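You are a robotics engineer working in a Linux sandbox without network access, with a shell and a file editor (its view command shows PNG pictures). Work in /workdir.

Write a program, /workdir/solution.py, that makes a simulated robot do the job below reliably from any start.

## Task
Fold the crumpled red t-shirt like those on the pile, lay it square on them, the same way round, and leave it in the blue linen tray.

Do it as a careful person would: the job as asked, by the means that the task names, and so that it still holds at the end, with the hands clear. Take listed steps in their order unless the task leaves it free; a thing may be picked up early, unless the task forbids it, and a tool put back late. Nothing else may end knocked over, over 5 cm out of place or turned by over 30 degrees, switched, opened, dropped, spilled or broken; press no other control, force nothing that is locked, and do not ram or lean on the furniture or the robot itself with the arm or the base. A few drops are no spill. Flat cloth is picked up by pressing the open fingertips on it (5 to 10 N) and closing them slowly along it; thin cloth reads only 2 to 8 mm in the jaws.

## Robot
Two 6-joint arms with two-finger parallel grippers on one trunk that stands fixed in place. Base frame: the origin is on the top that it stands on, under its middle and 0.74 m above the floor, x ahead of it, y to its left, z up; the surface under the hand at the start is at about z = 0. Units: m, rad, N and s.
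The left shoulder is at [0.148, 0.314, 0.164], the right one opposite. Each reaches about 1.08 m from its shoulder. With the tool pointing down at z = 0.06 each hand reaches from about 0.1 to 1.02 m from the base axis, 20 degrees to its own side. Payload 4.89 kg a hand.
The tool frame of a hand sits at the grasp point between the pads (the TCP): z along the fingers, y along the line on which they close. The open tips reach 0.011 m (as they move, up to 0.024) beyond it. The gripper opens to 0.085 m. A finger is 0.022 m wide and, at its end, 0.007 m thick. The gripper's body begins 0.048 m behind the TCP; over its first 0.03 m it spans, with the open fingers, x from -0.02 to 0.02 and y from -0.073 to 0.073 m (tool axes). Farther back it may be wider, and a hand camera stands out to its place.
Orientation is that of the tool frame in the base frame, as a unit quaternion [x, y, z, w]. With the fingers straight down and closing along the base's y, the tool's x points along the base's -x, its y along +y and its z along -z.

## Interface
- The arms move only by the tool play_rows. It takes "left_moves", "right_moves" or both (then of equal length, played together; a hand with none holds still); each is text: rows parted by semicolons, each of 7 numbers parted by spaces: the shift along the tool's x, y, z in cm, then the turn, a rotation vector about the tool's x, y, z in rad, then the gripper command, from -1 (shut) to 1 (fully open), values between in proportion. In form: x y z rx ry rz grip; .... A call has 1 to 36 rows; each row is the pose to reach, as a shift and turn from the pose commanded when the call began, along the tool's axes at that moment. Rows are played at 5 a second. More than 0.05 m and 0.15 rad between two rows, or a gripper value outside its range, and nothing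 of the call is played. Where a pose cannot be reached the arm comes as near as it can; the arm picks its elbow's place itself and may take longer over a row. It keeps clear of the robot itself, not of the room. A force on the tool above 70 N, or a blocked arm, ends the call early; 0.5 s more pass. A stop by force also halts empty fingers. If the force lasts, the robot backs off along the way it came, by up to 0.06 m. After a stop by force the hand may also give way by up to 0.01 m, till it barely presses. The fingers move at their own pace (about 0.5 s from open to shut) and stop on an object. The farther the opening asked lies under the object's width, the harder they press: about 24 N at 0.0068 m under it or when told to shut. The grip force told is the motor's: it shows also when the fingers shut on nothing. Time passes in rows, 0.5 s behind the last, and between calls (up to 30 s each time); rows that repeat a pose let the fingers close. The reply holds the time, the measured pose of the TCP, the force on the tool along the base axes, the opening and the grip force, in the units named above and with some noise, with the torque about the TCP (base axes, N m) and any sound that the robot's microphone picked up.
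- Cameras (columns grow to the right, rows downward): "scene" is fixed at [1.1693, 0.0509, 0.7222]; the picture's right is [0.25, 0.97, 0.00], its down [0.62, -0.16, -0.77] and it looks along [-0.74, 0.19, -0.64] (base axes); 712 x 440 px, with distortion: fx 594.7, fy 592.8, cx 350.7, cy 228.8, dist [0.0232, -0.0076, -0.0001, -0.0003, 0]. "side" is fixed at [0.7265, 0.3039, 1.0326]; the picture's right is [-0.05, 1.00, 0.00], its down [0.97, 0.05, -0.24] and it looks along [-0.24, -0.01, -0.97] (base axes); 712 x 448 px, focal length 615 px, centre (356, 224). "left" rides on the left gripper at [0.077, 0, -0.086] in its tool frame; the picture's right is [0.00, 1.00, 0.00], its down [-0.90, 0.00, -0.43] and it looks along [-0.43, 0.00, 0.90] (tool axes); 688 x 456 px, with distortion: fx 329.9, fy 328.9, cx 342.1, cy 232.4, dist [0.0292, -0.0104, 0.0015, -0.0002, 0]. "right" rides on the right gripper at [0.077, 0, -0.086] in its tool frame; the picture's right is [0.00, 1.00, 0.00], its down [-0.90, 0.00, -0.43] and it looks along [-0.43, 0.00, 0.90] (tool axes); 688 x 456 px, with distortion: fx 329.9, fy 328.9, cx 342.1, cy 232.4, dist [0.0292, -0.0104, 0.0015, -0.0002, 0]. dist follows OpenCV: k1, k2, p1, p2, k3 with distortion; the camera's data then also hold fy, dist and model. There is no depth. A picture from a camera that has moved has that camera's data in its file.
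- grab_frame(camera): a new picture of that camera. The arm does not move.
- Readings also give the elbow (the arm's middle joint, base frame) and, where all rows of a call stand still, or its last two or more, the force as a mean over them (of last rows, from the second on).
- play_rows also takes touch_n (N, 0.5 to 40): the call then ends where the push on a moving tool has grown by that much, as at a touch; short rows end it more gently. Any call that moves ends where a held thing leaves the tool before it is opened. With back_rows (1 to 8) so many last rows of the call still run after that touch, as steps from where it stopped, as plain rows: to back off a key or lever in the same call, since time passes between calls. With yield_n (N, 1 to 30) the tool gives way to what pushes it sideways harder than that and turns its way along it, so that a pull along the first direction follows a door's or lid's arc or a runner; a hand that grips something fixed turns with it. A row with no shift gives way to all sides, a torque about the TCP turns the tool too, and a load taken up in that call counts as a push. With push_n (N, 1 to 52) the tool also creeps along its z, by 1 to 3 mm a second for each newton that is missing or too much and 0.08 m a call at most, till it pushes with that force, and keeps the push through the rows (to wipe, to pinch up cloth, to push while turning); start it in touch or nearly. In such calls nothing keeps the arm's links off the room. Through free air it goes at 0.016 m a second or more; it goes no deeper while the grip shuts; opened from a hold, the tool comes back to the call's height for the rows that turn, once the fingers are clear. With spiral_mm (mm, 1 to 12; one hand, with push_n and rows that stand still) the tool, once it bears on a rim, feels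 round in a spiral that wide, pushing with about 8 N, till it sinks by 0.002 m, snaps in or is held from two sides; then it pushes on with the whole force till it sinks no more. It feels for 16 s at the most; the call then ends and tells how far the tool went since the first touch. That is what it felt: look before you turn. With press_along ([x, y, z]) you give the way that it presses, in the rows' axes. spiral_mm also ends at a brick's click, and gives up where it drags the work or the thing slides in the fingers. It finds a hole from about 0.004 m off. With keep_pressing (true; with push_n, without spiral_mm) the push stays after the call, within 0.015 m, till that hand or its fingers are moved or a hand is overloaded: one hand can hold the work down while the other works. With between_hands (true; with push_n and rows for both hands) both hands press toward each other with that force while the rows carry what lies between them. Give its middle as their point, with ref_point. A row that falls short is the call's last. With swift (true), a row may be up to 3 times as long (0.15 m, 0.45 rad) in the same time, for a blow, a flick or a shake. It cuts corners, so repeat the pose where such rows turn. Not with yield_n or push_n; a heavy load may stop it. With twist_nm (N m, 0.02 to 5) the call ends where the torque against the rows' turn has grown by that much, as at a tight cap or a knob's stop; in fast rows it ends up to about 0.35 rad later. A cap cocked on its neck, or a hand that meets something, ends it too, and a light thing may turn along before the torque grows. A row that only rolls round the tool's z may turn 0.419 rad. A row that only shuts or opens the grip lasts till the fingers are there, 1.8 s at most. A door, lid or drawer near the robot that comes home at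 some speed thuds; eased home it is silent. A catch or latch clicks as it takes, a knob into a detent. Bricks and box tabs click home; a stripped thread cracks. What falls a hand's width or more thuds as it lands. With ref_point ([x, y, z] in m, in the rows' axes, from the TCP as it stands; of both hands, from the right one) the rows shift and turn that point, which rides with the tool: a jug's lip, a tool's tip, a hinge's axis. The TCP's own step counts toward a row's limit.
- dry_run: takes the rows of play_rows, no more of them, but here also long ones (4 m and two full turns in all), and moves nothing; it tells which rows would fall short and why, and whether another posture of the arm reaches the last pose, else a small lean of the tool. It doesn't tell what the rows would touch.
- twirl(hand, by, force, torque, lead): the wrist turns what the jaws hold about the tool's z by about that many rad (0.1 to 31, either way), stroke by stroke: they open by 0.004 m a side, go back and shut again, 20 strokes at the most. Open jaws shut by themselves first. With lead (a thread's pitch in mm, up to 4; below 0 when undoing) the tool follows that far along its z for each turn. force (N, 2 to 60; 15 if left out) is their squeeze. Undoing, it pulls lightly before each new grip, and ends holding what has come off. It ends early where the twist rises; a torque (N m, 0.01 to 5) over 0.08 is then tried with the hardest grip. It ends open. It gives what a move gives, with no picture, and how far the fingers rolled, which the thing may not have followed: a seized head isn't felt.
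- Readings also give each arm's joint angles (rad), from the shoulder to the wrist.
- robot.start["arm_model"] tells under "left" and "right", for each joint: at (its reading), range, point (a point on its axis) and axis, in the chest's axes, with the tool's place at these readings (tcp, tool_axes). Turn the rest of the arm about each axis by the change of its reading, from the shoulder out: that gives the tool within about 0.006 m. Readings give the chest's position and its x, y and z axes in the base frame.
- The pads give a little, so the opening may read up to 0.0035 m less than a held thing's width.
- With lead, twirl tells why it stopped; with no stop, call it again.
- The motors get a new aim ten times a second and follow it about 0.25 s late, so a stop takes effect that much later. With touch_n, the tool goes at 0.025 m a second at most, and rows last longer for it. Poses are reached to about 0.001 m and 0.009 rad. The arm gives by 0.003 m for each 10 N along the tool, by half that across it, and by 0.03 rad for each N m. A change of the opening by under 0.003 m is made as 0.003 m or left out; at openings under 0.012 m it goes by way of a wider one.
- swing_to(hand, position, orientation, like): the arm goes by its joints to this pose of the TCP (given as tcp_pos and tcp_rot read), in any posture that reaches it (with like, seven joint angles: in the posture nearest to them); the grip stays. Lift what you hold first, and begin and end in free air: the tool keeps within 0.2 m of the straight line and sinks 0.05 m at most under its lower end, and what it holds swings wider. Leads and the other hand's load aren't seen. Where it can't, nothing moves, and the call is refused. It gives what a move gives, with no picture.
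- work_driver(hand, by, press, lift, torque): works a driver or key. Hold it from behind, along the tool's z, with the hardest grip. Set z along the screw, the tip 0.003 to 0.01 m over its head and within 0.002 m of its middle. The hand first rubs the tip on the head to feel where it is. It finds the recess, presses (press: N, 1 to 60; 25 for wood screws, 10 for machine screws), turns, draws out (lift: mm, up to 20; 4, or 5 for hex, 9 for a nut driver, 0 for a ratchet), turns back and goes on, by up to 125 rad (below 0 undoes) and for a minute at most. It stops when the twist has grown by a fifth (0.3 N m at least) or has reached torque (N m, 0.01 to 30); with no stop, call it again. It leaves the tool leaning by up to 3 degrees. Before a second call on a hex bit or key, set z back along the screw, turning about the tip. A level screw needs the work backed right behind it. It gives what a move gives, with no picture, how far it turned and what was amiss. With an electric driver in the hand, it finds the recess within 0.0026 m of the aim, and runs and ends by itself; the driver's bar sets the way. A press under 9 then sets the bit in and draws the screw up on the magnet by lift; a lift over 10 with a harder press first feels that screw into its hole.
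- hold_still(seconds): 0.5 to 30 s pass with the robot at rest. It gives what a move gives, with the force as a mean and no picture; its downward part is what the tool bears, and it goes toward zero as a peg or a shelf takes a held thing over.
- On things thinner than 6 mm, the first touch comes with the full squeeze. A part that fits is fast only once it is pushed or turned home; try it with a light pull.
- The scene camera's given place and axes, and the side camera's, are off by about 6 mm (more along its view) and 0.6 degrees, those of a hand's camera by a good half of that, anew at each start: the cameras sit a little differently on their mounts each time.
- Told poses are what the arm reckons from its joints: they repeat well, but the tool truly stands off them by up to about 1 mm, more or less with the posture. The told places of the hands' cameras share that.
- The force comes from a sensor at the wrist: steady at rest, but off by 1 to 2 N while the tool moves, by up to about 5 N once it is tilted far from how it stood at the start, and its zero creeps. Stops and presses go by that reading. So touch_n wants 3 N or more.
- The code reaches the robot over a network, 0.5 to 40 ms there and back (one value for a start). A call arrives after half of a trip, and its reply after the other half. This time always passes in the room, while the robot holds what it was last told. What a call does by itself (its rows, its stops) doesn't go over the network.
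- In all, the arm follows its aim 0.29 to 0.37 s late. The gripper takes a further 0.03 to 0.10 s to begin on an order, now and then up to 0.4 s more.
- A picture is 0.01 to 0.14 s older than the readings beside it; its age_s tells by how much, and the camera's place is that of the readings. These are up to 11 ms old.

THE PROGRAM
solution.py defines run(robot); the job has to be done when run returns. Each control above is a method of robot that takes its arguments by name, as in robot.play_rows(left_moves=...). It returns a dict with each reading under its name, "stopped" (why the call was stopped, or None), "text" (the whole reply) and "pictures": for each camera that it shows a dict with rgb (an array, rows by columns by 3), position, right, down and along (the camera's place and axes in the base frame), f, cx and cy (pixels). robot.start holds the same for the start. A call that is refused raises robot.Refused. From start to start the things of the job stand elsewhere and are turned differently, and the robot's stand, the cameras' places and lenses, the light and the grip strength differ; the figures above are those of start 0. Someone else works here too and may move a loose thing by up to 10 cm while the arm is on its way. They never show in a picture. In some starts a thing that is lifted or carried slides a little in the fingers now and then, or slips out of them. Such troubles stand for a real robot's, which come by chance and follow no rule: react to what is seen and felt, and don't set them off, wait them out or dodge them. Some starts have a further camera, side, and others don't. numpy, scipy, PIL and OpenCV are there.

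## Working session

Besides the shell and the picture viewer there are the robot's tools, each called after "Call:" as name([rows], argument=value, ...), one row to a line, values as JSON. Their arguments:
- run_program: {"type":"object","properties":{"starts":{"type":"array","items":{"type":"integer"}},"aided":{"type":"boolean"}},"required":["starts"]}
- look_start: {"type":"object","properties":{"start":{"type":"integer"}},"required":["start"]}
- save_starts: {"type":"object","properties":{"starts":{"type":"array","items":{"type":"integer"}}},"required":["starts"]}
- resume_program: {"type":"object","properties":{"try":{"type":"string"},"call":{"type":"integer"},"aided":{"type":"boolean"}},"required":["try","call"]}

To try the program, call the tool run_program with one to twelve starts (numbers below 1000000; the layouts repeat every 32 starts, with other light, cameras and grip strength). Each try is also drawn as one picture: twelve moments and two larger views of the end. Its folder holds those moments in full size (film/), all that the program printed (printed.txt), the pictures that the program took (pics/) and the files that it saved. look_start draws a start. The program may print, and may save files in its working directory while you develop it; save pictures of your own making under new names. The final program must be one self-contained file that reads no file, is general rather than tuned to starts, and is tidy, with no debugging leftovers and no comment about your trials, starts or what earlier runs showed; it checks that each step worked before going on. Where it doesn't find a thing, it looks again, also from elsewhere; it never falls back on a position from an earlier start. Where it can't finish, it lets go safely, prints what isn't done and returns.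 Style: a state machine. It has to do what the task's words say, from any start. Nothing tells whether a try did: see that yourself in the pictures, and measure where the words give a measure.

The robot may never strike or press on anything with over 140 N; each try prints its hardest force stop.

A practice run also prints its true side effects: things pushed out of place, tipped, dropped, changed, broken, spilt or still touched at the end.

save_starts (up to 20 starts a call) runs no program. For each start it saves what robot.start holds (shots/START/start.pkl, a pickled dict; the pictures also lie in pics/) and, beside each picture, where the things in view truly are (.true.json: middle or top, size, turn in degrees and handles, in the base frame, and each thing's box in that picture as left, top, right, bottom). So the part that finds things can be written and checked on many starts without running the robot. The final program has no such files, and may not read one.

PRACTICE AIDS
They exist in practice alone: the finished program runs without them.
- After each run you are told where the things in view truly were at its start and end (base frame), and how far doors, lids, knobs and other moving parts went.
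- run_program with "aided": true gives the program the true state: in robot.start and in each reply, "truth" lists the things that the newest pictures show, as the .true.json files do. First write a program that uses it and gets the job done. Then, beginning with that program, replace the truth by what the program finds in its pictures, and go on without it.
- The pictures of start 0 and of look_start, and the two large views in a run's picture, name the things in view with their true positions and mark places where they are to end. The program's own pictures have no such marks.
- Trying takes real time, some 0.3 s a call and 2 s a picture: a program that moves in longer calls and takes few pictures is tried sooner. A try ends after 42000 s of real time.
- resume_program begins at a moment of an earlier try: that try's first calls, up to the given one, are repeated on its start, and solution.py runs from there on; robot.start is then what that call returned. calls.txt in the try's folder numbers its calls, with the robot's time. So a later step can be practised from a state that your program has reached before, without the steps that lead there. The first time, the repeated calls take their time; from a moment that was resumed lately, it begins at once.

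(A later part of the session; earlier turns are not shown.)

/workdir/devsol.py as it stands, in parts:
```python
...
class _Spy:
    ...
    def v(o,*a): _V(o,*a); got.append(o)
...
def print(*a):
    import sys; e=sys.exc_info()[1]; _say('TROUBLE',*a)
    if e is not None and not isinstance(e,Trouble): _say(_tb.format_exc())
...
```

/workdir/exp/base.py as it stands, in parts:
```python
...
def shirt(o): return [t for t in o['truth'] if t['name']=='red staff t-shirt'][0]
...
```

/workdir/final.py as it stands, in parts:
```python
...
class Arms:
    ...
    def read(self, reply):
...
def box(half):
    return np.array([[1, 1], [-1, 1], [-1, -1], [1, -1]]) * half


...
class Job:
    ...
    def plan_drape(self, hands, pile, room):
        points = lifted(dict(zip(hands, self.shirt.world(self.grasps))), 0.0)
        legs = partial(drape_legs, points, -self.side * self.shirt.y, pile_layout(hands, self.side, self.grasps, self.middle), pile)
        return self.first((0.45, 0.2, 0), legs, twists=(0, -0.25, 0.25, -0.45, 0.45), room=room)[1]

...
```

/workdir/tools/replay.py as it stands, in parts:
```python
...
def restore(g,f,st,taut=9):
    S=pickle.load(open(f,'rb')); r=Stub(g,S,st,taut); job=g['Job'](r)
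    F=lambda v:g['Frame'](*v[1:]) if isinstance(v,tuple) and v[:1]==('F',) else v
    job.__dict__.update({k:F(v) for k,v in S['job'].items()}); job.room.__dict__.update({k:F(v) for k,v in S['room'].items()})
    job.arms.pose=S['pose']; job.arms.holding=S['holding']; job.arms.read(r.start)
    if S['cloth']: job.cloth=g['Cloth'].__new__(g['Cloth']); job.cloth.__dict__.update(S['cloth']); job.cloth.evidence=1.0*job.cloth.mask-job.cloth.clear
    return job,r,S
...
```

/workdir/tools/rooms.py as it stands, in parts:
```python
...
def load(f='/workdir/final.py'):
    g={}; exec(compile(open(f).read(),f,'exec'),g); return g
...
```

View /workdir/view/o.jpg

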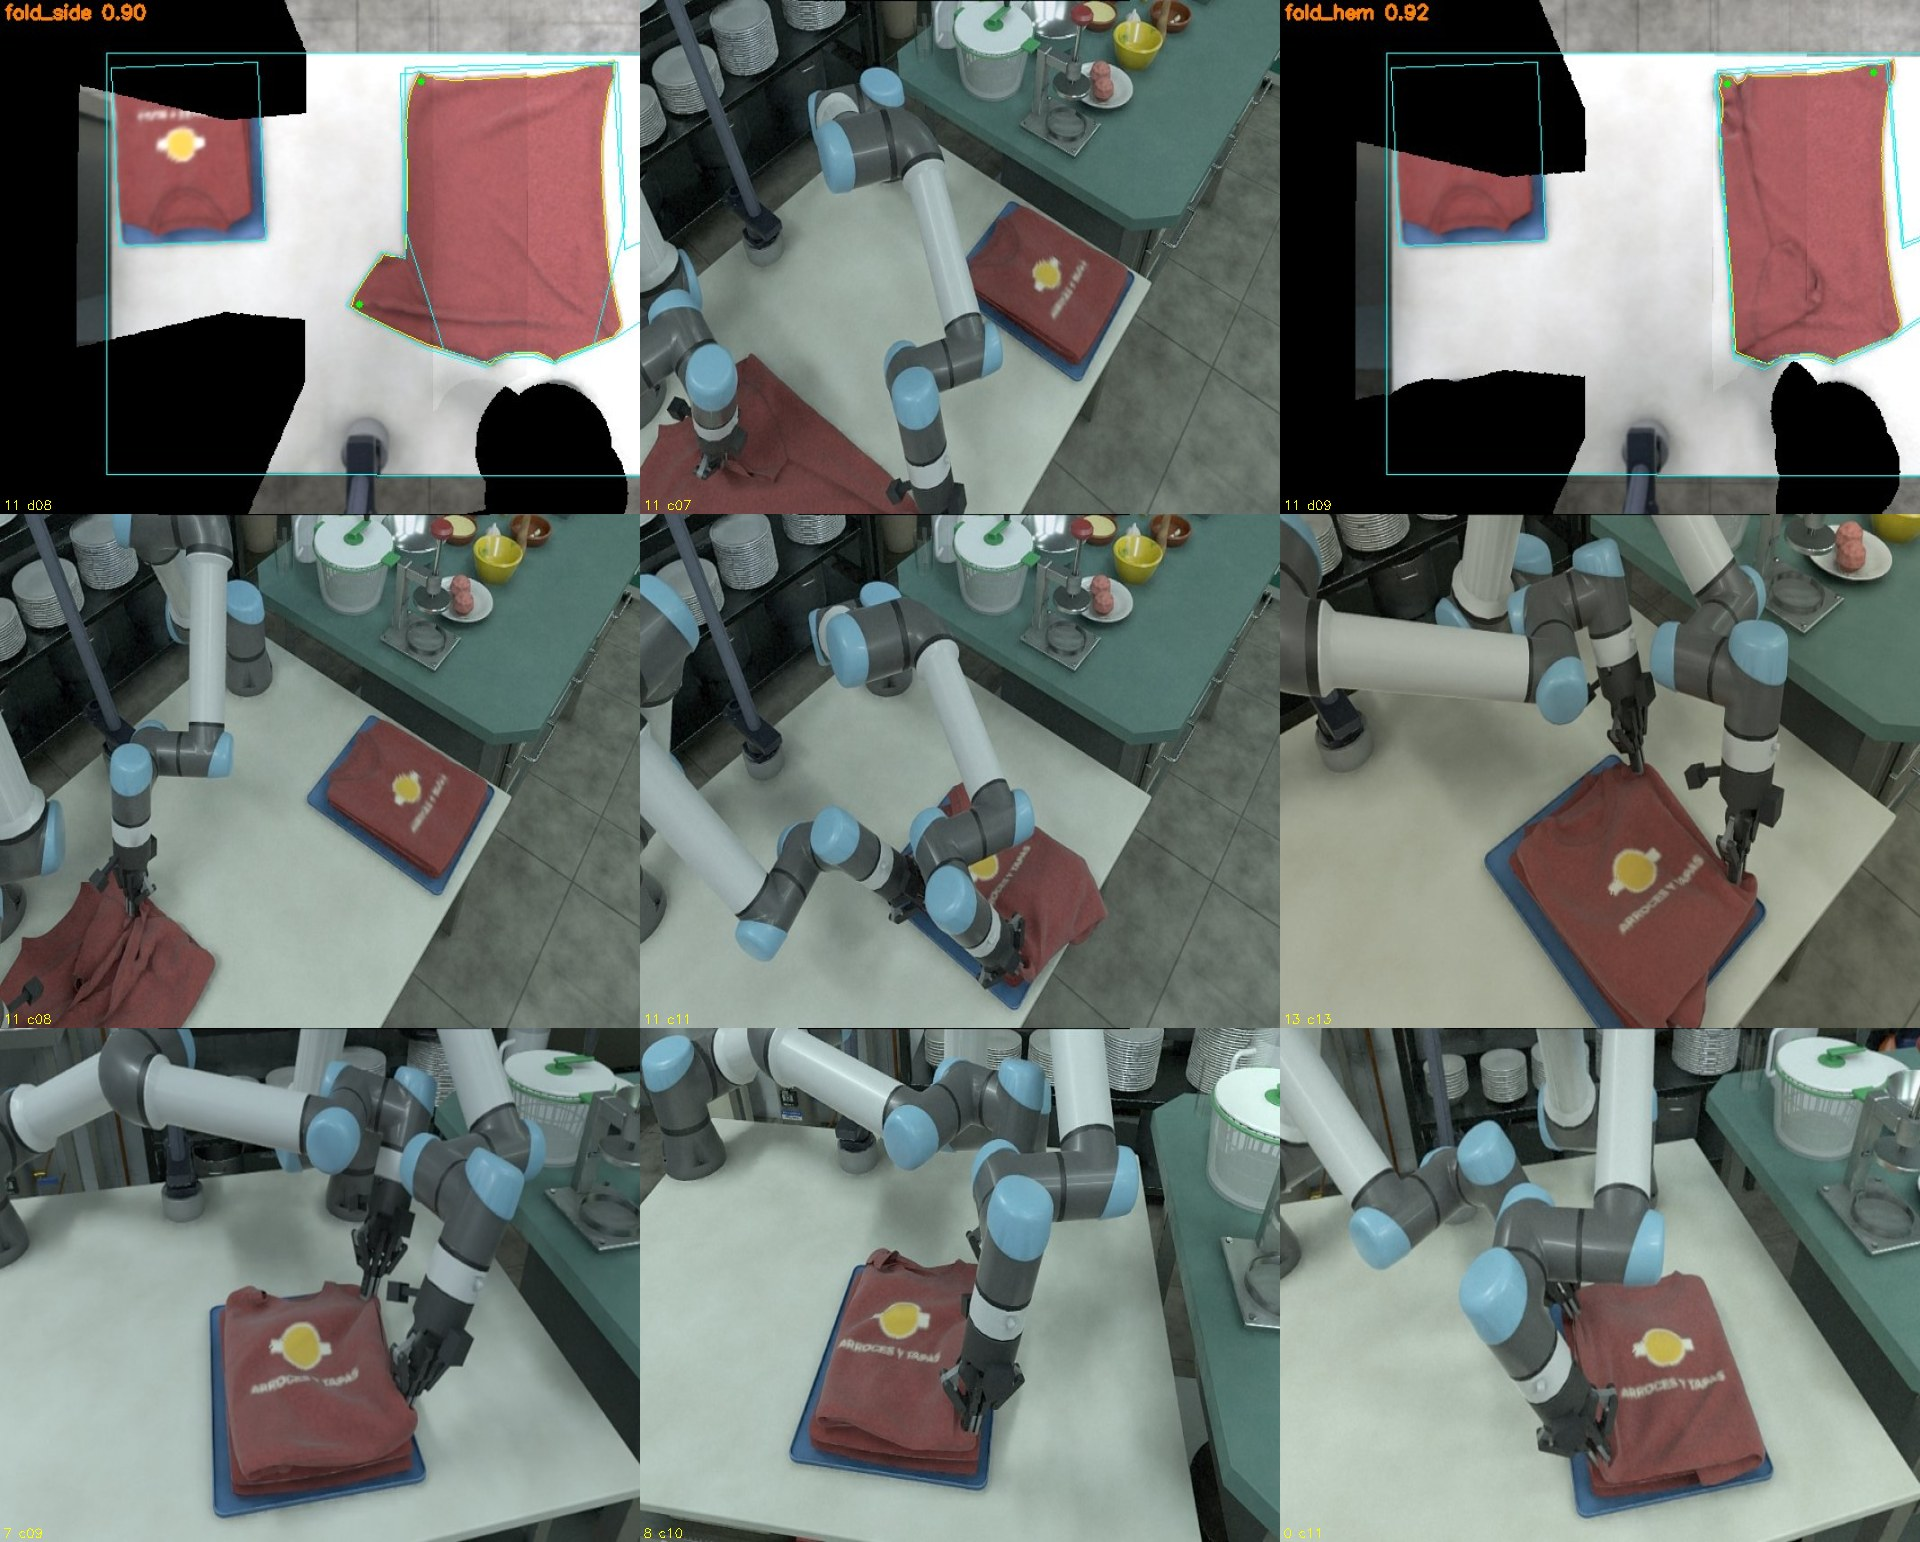

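```bash
cd /workdir; rm -f view/o.jpg; ls runs/013_start7/film runs/013_start8/film | tr '\n' ' '; python3 - <<'E'
import cv2,glob,numpy as np
def g(f,box=None,s=1):
    im=cv2.imread(f)
    if box: im=im[box[1]:box[3],box[0]:box[2]]
    im=cv2.resize(im,(630,420),interpolation=cv2.INTER_CUBIC).astype('f4'); return (255*np.clip(im/np.percentile(im,97),0,1)**0.8).astype('u1')
R='/workdir/runs/013_start'
L=[g(R+'7/r089_peel0.jpg'),g(R+'8/r096_peel0.jpg'),g(R+'13/r128_peel0.jpg'),
 g(R+'7/c088_drape.jpg',(0,0,330,220)),g(sorted(glob.glob(R+'8/c*_drape.jpg'))[1],(0,0,330,220)),g(sorted(glob.glob(R+'13/c*_drape.jpg'))[1],(0,100,330,320)),
 g(R+'7/c093_drape.jpg',(200,220,530,440)),g(sorted(glob.glob(R+'8/c*_drape.jpg'))[3],(130,200,460,420)),g(sorted(glob.glob(R+'13/c*_drape.jpg'))[3],(200,200,560,440))]
cv2.imwrite('/workdir/view/o.jpg',np.vstack([np.hstack(L[i:i+3]) for i in (0,3,6)]),[1,88])
E
```

```text
runs/013_start7/film: 00_0s.png 01_22s.png 02_37s.png 03_49s.png 04_72s.png 05_86s.png 06_105s.png 07_125s.png 08_156s.png 09_173s.png 10_201s.png 11_227s.png  runs/013_start8/film: 00_0s.png 01_21s.png 02_34s.png 03_51s.png 04_76s.png 05_101s.png 06_112s.png 07_130s.png 08_151s.png 09_193s.png 10_217s.png 11_243s.png 
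```

View /workdir/view/o.jpg

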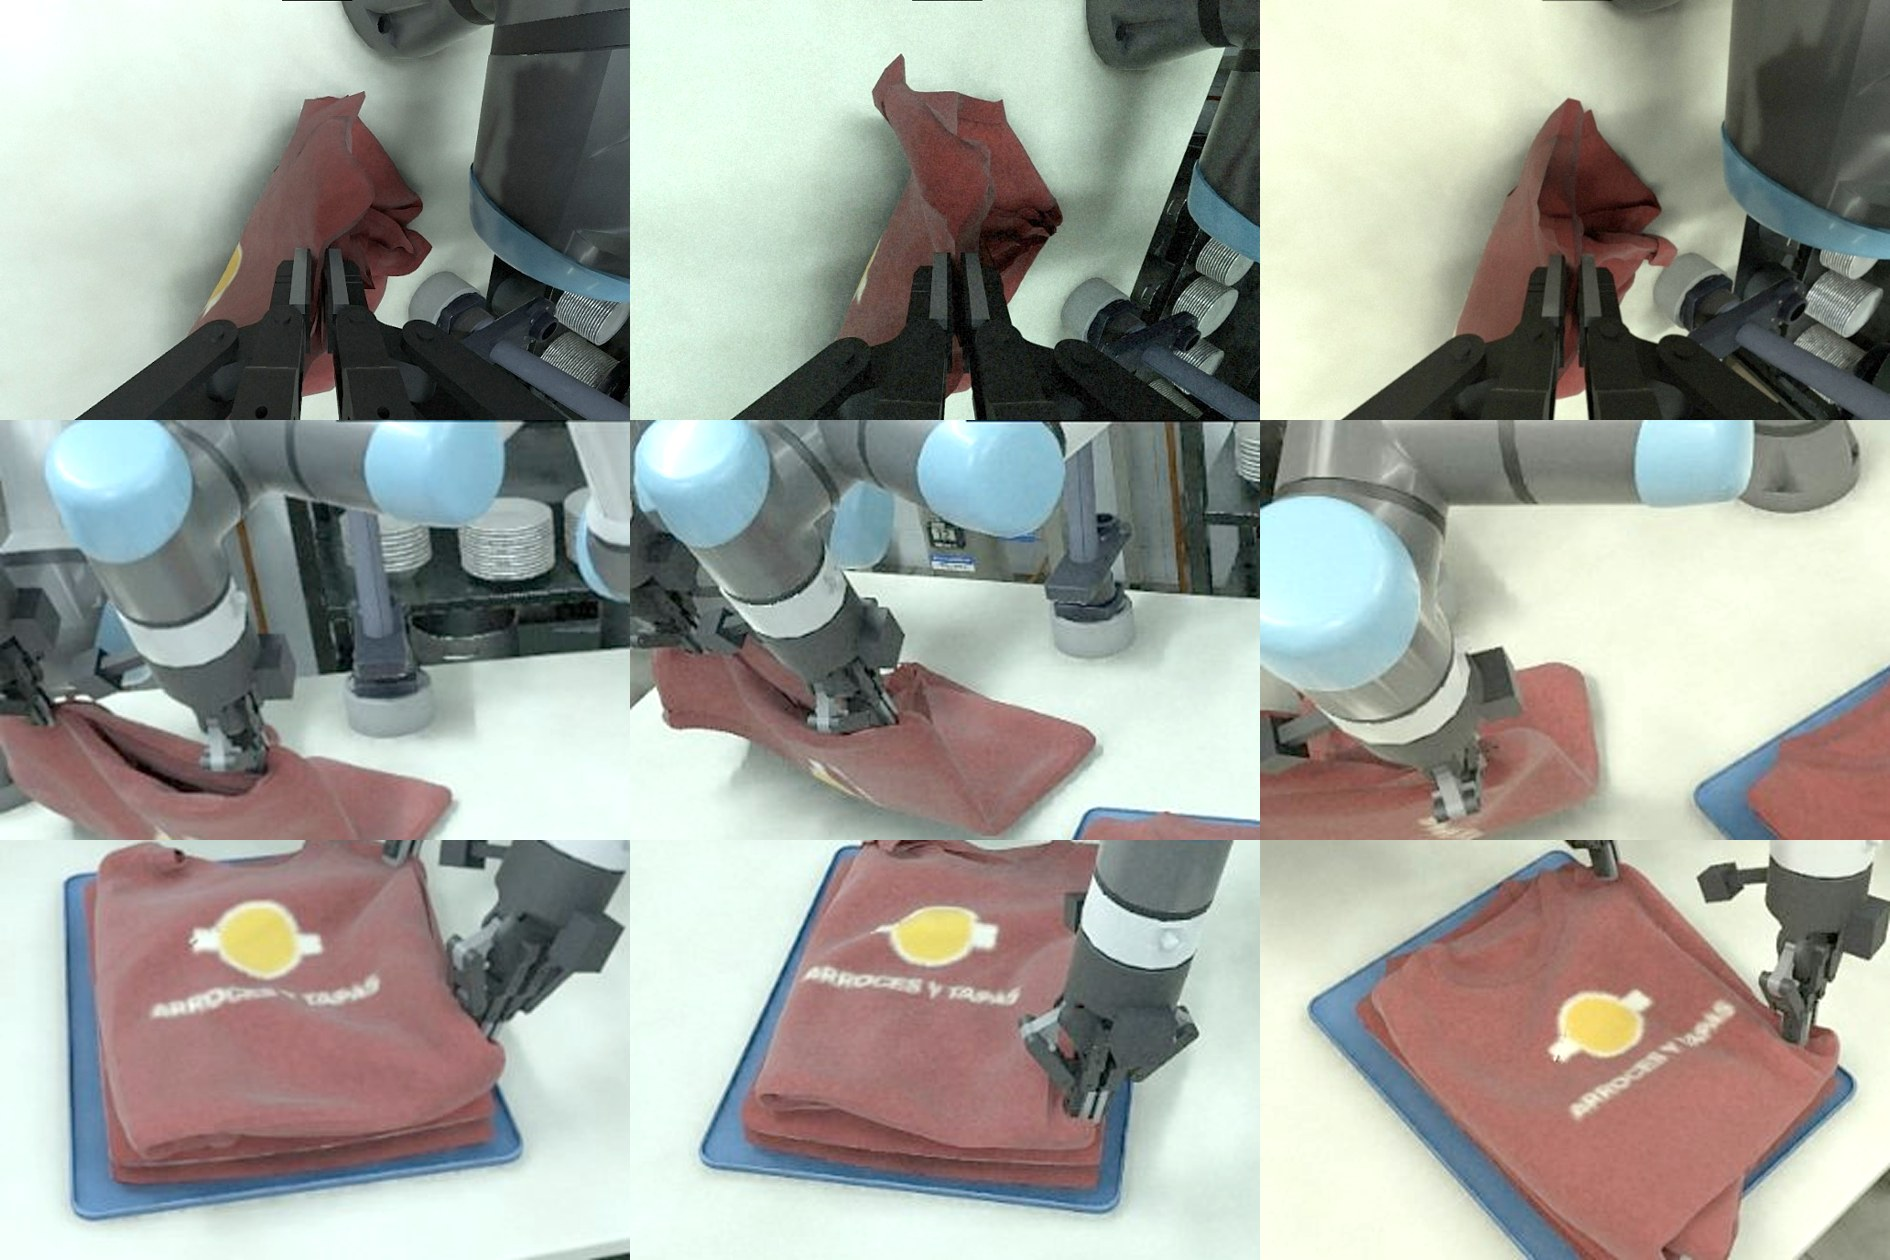

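```bash
cd /workdir; cat tools/replay.py; head -c 600 runs/013_start7/calls.txt; cat > /tmp/q.py <<'E'
import sys,glob; sys.path.insert(0,'/workdir/tools'); from replay import *
for r in ('7','8','11','13'):
    f=sorted(glob.glob(f'/workdir/runs/013_start{r}/s*_drape.pkl'))[0]
    job=restore(f); legs=job.plan_drape(job.carriers,job.pile,job.room); print(r,job.carriers,job.side,np.degrees(job.shirt.angle))
    for k,l in enumerate(legs): print('  ',k,np.round(l.poses[-1],2).tolist())
E
python3 /tmp/q.py
```

```text
import sys,pickle,numpy as np,math
from scipy.spatial.transform import Rotation as R
sys.path.insert(0,'/workdir/tools'); from rooms import load
np.set_printoptions(precision=3,suppress=True,linewidth=200)
H=('left','right')
class Stub:
    class Refused(Exception): pass
    def __init__(s,g,S,st,taut):
        s.g=g; s.taut=taut; s.start=pickle.load(open(f'/workdir/shots/{st%32}/start.pkl','rb')); s.calls=[]
        s.R={h:g['attitude'](S['pose'][h][None])[0] for h in H}; s.p={h:S['at'][3*k:3*k+3] for k,h in enumerate(H)}; s.gr={h:S['pose'][h][6] for h in H}; s.start.update(s.reply())
    def reply(s,stop=None):
        o=dict(stopped=stop,text='')
        for h in H: o[h+'_tcp_pos']=s.p[h].tolist(); o[h+'_tcp_rot']=s.R[h].as_quat().tolist(); o[h+'_finger_gap']=max(0.003,(s.gr[h]+1)*0.0425); o[h+'_force']=[0,0,0]
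        return o
    def play_rows(s,**k):
        P={};Q={}
        for h in H:
            if h+'_moves' in k:
                r=np.array([[float(x) for x in l.split()] for l in k[h+'_moves'].split(';')]); P[h]=s.p[h]+s.R[h].apply(r[:,:3]/100); Q[h]=s.R[h]*R.from_rotvec(r[:,3:6]); s.gr[h]=r[-1,6]
        n=-1; stop=None
        if 'touch_n' in k and len(P)==2:
            d=np.linalg.norm(P['left']-P['right'],axis=1)
            if d.max()>s.taut: n=int(np.argmax(d>s.taut)); stop='touch'
        s.calls.append((P,Q,k))
        for h in P: s.p[h]=P[h][n]; s.R[h]=Q[h][n]
        return s.reply(stop)
def restore(g,f,st,taut=9):
    S=pickle.load(open(f,'rb')); r=Stub(g,S,st,taut); job=g['Job'](r)
    F=lambda v:g['Frame'](*v[1:]) if isinstance(v,tuple) and v[:1]==('F',) else v
    job.__dict__.update({k:F(v) for k,v in S['job'].items()}); job.room.__dict__.update({k:F(v) for k,v in S['room'].items()})
    job.arms.pose=S['pose']; job.arms.holding=S['holding']; job.arms.read(r.start)
    if S['cloth']: job.cloth=g['Cloth'].__new__(g['Cloth']); job.cloth.__dict__.update(S['cloth']); job.cloth.evidence=1.0*job.cloth.mask-job.cloth.clear
    return job,r,S
if __name__=='__main__':
    g=load(); ns={}; exec(open('/workdir/exp/base.py').read(),ns)
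    job,r,S=restore(g,sys.argv[1],int(sys.argv[2]),float(sys.argv[3])); getattr(job,S['state'])()
    P,Q,k=r.calls[int(sys.argv[4])]; print([a for a in k if 'moves' not in a])
    for i in range(len(P['left'])):
        t={h:P[h][i]+Q[h][i].apply([0,0,0.022]) for h in H}; q={h:ns['arm'](h,P[h][i],Q[h][i])[2] for h in H}
        print(i+1,P['left'][i],P['right'][i],f"{np.linalg.norm(t['left']-t['right']):.3f}",' | '.join(' '.join(f'{v:5.2f}' for v in q[h].values()) for h in H))
    print(list(q['left']))
1 2.0 s play_rows
2 2.0 s grab_frame
3 2.1 s grab_frame
4 4.4 s play_rows
5 4.4 s grab_frame
6 8.4 s play_rows
7 8.5 s grab_frame
8 8.5 s grab_frame
9 13.2 s play_rows
10 20.7 s play_rows
11 20.7 s grab_frame
12 22.4 s play_rows
13 22.4 s grab_frame
14 30.6 s play_rows
15 30.6 s grab_frame
16 32.7 s play_rows
17 32.7 s grab_frame
18 32.8 s grab_frame
19 37.1 s play_rows
20 37.2 s grab_frame
21 44.6 s play_rows
22 44.6 s grab_frame
23 48.9 s play_rows
24 48.9 s grab_frame
25 52.1 s play_rows
26 52.1 s grab_frame
27 55.4 s play_rows
28 55.5 s grab_frame
29 58.5 s play_rows
30 58.5 s grab_frame
3Traceback (most recent call last):
  File "/tmp/q.py", line 4, in <module>
    job=restore(f); legs=job.plan_drape(job.carriers,job.pile,job.room); print(r,job.carriers,job.side,np.degrees(job.shirt.angle))
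TypeError: restore() missing 2 required positional arguments: 'f' and 'st'
```

```bash
cd /workdir; cat tools/rooms.py | head -20; cat > /tmp/q.py <<'E'
import sys,glob; sys.path.insert(0,'/workdir/tools'); from replay import *
g=load()
for r in ('7','8','11','13'):
    f=sorted(glob.glob(f'/workdir/runs/013_start{r}/s*_drape.pkl'))[0]
    job=restore(g,f,int(r))[0]; legs=job.plan_drape(job.carriers,job.pile,job.room); print(r,job.carriers,job.side,np.degrees(job.shirt.angle))
    for k,l in enumerate(legs): print('  ',k,np.round(l.poses[-1],2).tolist())
E
python3 /tmp/q.py; for r in runs/013*; do grep -B1 -A1 'play ' $r/log.txt >/dev/null; done; python3 - <<'E'
import re,glob
for r in sorted(glob.glob('/workdir/runs/01[23]*')):
    L=[(int(m[1]),float(m[2]),m[3]) for m in re.finditer(r'^ *(\d+)s t= *([\d.]+) #\d+ +(.*)$',open(r+'/log.txt').read(),re.M)]
    tot={}; st='';  pin=[]
    for a,b in zip(L,L[1:]):
        if a[2].startswith('STATE'): st=a[2][6:]
        d=tot.setdefault(st,[0,0]); d[0]+=b[0]-a[0]; d[1]+=b[1]-a[1]
    print(r[-11:],' '.join(f'{k}:{v[0]}/{v[1]:.0f}' for k,v in tot.items()))
E
```

```text
import pickle,json,glob,math,numpy as np,cv2,sys
def load(f='/workdir/final.py'):
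    g={}; exec(compile(open(f).read(),f,'exec'),g); return g
class Rb:
    class Refused(Exception): pass
def job_for(g,st):
    rg=np.random.default_rng(st); base=pickle.load(open(f'/workdir/shots/{st%32}/start.pkl','rb'))
    th=sum([json.load(open(x))['things'] for x in glob.glob(f'/workdir/shots/{st%32}/pics/*.true.json')],[])
    p=max([x for x in th if x['name']=='folded staff t-shirt'],key=lambda x:x['centre'][2]); F=g['Frame']
    r=Rb(); r.start=base; j=g['Job'](r); T=F([0,0],-math.pi/4 if p['yaw']<70 else 0.); u,w=T.local(p['centre'][:2])
    far=u+(rg.uniform(0.215,0.27) if p["yaw"]>70 else rg.uniform(0.255,0.295)); far=max(far,0.77) if p['yaw']>70 else far; left=w+rg.uniform(0.175,0.19)
    j.room.table=T.moved([far-0.465,left-0.59]); j.room.table_half=np.array([0.465,0.59]); j.room.tray=j.home=j.pile=F(p['centre'][:2],math.radians(p['yaw']-90)); return j
def px(p): p=np.asarray(p); return np.stack([(0.85-p[...,1])*220,(0.95-p[...,0])*220],-1).round().astype(np.int32)
def draw(g,j,tag=''):
    im=np.full((270,350,3),90,np.uint8); r=j.room
    cv2.fillPoly(im,[px(r.table.world(g['box'](r.table_half)))],(230,230,230)); cv2.fillPoly(im,[px(r.tray.world(g['box'](g['TRAY_HALF'])))],(200,120,60))
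    for c,rad in(((0,0),.05),((.06,.42),.075),((.06,-.42),.075)): cv2.circle(im,tuple(map(int,px(c))),int(rad*220),(0,0,0),-1)
    cv2.putText(im,tag,(3,14),0,0.45,(0,255,255),1); return im
def show(ims,cols=4):
    ims=ims+[ims[0]*0]*(-len(ims)%cols); cv2.imwrite('/workdir/view/o.jpg',np.vstack([np.hstack(ims[i:i+cols]) for i in range(0,len(ims),cols)]))
7 ('right', 'left') 1 -122.94938906799912
   0 [[0.48, -0.16, 0.01, 1.44, 0.0, 0.45, 0.4], [0.36, -0.35, 0.01, 1.44, 0.0, 0.45, 0.4]]
   1 [[0.37, -0.09, 0.17, 1.44, 0.0, 0.45, -1.0], [0.25, -0.28, 0.17, 1.44, 0.0, 0.45, -1.0]]
   2 [[0.68, 0.25, 0.55, 0.36, 0.3, -0.3, -1.0], [0.45, 0.27, 0.55, 0.36, 0.6, 0.6, -1.0]]
   3 [[0.68, 0.31, 0.06, 0.36, 0.0, -0.45, -1.0], [0.45, 0.33, 0.06, 0.36, 0.2, -0.45, -1.0]]
   4 [[0.68, 0.33, 0.17, 0.36, 0.0, -0.3, -0.45], [0.45, 0.35, 0.17, 0.36, 0.3, 0.0, -0.45]]
8 ('right', 'left') 1 -111.78716044963092
   0 [[0.55, -0.09, 0.01, 1.62, 0.0, 0.45, 0.4], [0.46, -0.31, 0.01, 1.62, 0.0, 0.45, 0.4]]
   1 [[0.44, -0.04, 0.17, 1.62, 0.0, 0.45, -1.0], [0.35, -0.26, 0.17, 1.62, 0.0, 0.45, -1.0]]
   2 [[0.68, 0.33, 0.55, 0.42, 0.3, -0.3, -1.0], [0.44, 0.33, 0.55, 0.42, 0.6, 0.6, -1.0]]
   3 [[0.68, 0.38, 0.06, 0.42, 0.0, -0.2, -1.0], [0.43, 0.39, 0.06, 0.42, 0.2, -0.2, -1.0]]
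   4 [[0.68, 0.4, 0.17, 0.42, 0.0, -0.3, -0.45], [0.43, 0.41, 0.17, 0.42, 0.3, 0.3, -0.45]]
11 ('right', 'left') -1 -177.1483674987721
   0 [[0.51, -0.19, 0.01, -0.21, 0.0, -0.45, 0.4], [0.31, -0.19, 0.01, 0.04, 0.0, -0.45, 0.4]]
   1 [[0.52, -0.31, 0.17, -0.21, 0.0, -0.45, -1.0], [0.31, -0.32, 0.17, 0.04, 0.0, -0.45, -1.0]]
   2 [[0.81, 0.07, 0.55, -0.13, 0.6, -0.6, -1.0], [0.6, 0.04, 0.55, 0.12, 0.6, 0.0, -1.0]]
   3 [[0.81, 0.01, 0.06, -0.13, 0.2, 0.45, -1.0], [0.6, -0.01, 0.06, 0.12, 0.4, 0.45, -1.0]]
   4 [[0.81, -0.01, 0.17, -0.13, 0.3, 0.3, -0.45], [0.6, -0.03, 0.17, 0.12, 0.3, 0.6, -0.45]]
13 ('right', 'left') 1 -124.32170572989519
   0 [[0.46, -0.13, 0.01, 1.22, 0.0, 0.45, 0.4], [0.33, -0.32, 0.01, 1.42, 0.0, 0.45, 0.4]]
   1 [[0.36, -0.06, 0.17, 1.22, 0.0, 0.45, -1.0], [0.23, -0.25, 0.17, 1.42, 0.0, 0.45, -1.0]]
   2 [[0.7, 0.31, 0.55, 0.19, 0.3, -0.3, -1.0], [0.46, 0.32, 0.55, 0.39, 0.6, 0.6, -1.0]]
   3 [[0.7, 0.36, 0.06, 0.19, 0.2, -0.2, -1.0], [0.46, 0.38, 0.06, 0.39, 0.4, -0.2, -1.0]]
   4 [[0.7, 0.38, 0.17, 0.19, 0.0, -0.3, -0.45], [0.46, 0.4, 0.17, 0.39, 0.3, 0.0, -0.45]]
/012_start0 survey:26/5 pull_out:845/37 trail:428/14 take_far_end:1253/40 recover:40/2 assess:42/9 lay_open:215/8 spread:393/17 draw_flat:219/8 fold_side:508/21 fold_hem:509/22 measure:24/3 fetch_tray:66/15 drape:654/21 check:11/2 finish:124/15
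012_start21 survey:24/4 pull_out:289/12 trail:401/13 take_far_end:1290/42 lay_open:221/9 assess:52/7 spread:431/22 draw_flat:220/8 fold_side:407/15 fold_hem:309/18 measure:24/3 fetch_tray:67/16 drape:668/19 check:9/2 finish:138/15
/012_start3 survey:26/5 pull_out:481/16 trail:225/8 take_far_end:647/20 lay_open:264/8 assess:32/7 spread:459/18 draw_flat:221/9 fold_side:391/16 fold_hem:539/23 measure:22/3 fetch_tray:98/24 drape:629/21 check:10/2 finish:251/16
/012_start7 survey:33/6 pull_out:848/31 trail:416/14 take_far_end:1318/40 lay_open:257/8 assess:40/7 spread:424/18 draw_flat:258/9 fold_side:375/16 fold_hem:439/20 measure:16/3 fetch_tray:3/0 recover:16/6
013_start11 survey:20/4 pull_out:1382/16 trail:1370/14 take_far_end:2897/34 lay_open:274/8 assess:76/12 spread:873/41 draw_flat:526/16 fold_side:333/13 fold_hem:341/16 measure:21/2 fetch_tray:81/19 drape:781/27 check:14/3 take_back:415/16 put_down:322/7 make_room:106/15
013_start13 survey:21/4 pull_out:1326/16 trail:1520/15 take_far_end:3090/40 lay_open:299/9 assess:112/18 spread:1236/54 draw_flat:759/25 fold_side:378/17 fold_hem:533/21 measure:39/4 fetch_tray:123/25 drape:1144/30 check:14/2 take_back:532/14 put_down:256/7 make_room:110/16
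/013_start7 survey:22/4 pull_out:1619/18 trail:842/8 take_far_end:2455/22 lay_open:462/8 assess:54/11 spread:342/16 draw_flat:276/9 fold_side:461/16 fold_hem:600/21 measure:42/5 fetch_tray:101/21 drape:901/29 check:11/3 take_back:397/15 put_down:188/7 make_room:108/15
/013_start8 survey:24/4 pull_out:1122/16 trail:734/7 take_far_end:2027/17 lay_open:952/8 assess:72/11 spread:1182/39 draw_flat:553/16 fold_side:477/15 fold_hem:524/21 measure:24/2 fetch_tray:112/25 drape:593/26 check:12/3 take_back:259/10 put_down:241/8 make_room:74/15
```

```bash
cd /workdir; python3 - <<'E'
import json,glob
for s in (0,4):
  for f in sorted(glob.glob(f'shots/{s}/pics/*scene*.true.json')):
    d=json.load(open(f)); print({k:v for k,v in d.items() if k!='things'})
    for t in d['things']:
        if 'shirt' in t['name'] or 'tray' in t['name']: print(t)
E
cat runs/013_start7/printed.txt | head -20; ls runs/013_start7/pics | head
```

```text
{'time_s': 0.0}
{'name': 'blue linen tray inside', 'top': [0.546, 0.483, 0.004], 'size': [0.31, 0.38], 'yaw': 86.0}
{'name': 'red staff t-shirt', 'centre': [0.56, 0.015, 0.039], 'corners': [[0.418, -0.011, 0.003], [0.683, -0.093, 0.013], [0.682, 0.088, 0.005], [0.493, 0.124, 0.047]], 'top_z': 0.112, 'own_corners': [[0.689, -0.015, 0.002], [0.608, 0.001, 0.002], [0.565, 0.084, 0.001], [0.653, -0.097, 0.001]], 'lies_open': 0.14, 'neck': [0.439, 0.011, 0.002], 'box': [138, 259, 301, 435]}
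{'name': 'folded staff t-shirt', 'centre': [0.548, 0.479, 0.033], 'size': [0.286, 0.372, 0.02], 'yaw': 87.0, 'tilt': 0, 'foot_top_z': [0.024, 0.043], 'box': [407, 208, 647, 376]}
{'name': 'folded staff t-shirt', 'centre': [0.54, 0.488, 0.013], 'size': [0.286, 0.372, 0.02], 'yaw': 85.0, 'tilt': 0, 'foot_top_z': [0.0, 0.026], 'box': [411, 247, 644, 384]}
{'name': 'blue linen tray', 'centre': [0.546, 0.483, 0.005], 'size': [0.32, 0.39, 0.009], 'yaw': 86.0, 'tilt': 0, 'foot_top_z': [0.0, 0.009], 'box': [390, 206, 661, 401]}
{'time_s': 0.0}
{'name': 'blue linen tray inside', 'top': [0.529, 0.297, 0.004], 'size': [0.31, 0.38], 'yaw': 49.0}
{'name': 'red staff t-shirt', 'centre': [0.259, -0.034, 0.039], 'corners': [[0.188, 0.091, 0.003], [0.188, -0.178, 0.01], [0.368, -0.126, 0.005], [0.34, 0.065, 0.046]], 'top_z': 0.112, 'own_corners': [[0.274, -0.166, 0.002], [0.262, -0.084, 0.002], [0.326, -0.017, 0.001], [0.184, -0.159, 0.001]], 'lies_open': 0.14, 'neck': [0.216, 0.079, 0.002], 'box': [356, 134, 448, 215]}
{'name': 'folded staff t-shirt', 'centre': [0.528, 0.293, 0.033], 'size': [0.286, 0.372, 0.02], 'yaw': 50.0, 'tilt': 0, 'foot_top_z': [0.024, 0.043], 'box': [155, 196, 373, 356]}
{'name': 'folded staff t-shirt', 'centre': [0.522, 0.297, 0.013], 'size': [0.286, 0.372, 0.02], 'yaw': 48.0, 'tilt': 0, 'foot_top_z': [0.0, 0.026], 'box': [157, 264, 371, 363]}
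{'name': 'blue linen tray', 'centre': [0.529, 0.297, 0.005], 'size': [0.32, 0.39, 0.009], 'yaw': 49.0, 'tilt': 0, 'foot_top_z': [0.0, 0.009], 'box': [145, 200, 398, 396]}
000_left.json
000_left.png
000_right.json
000_right.png
000_scene.json
000_scene.png
000_side.json
000_side.png
002_left.json
002_left.png
```

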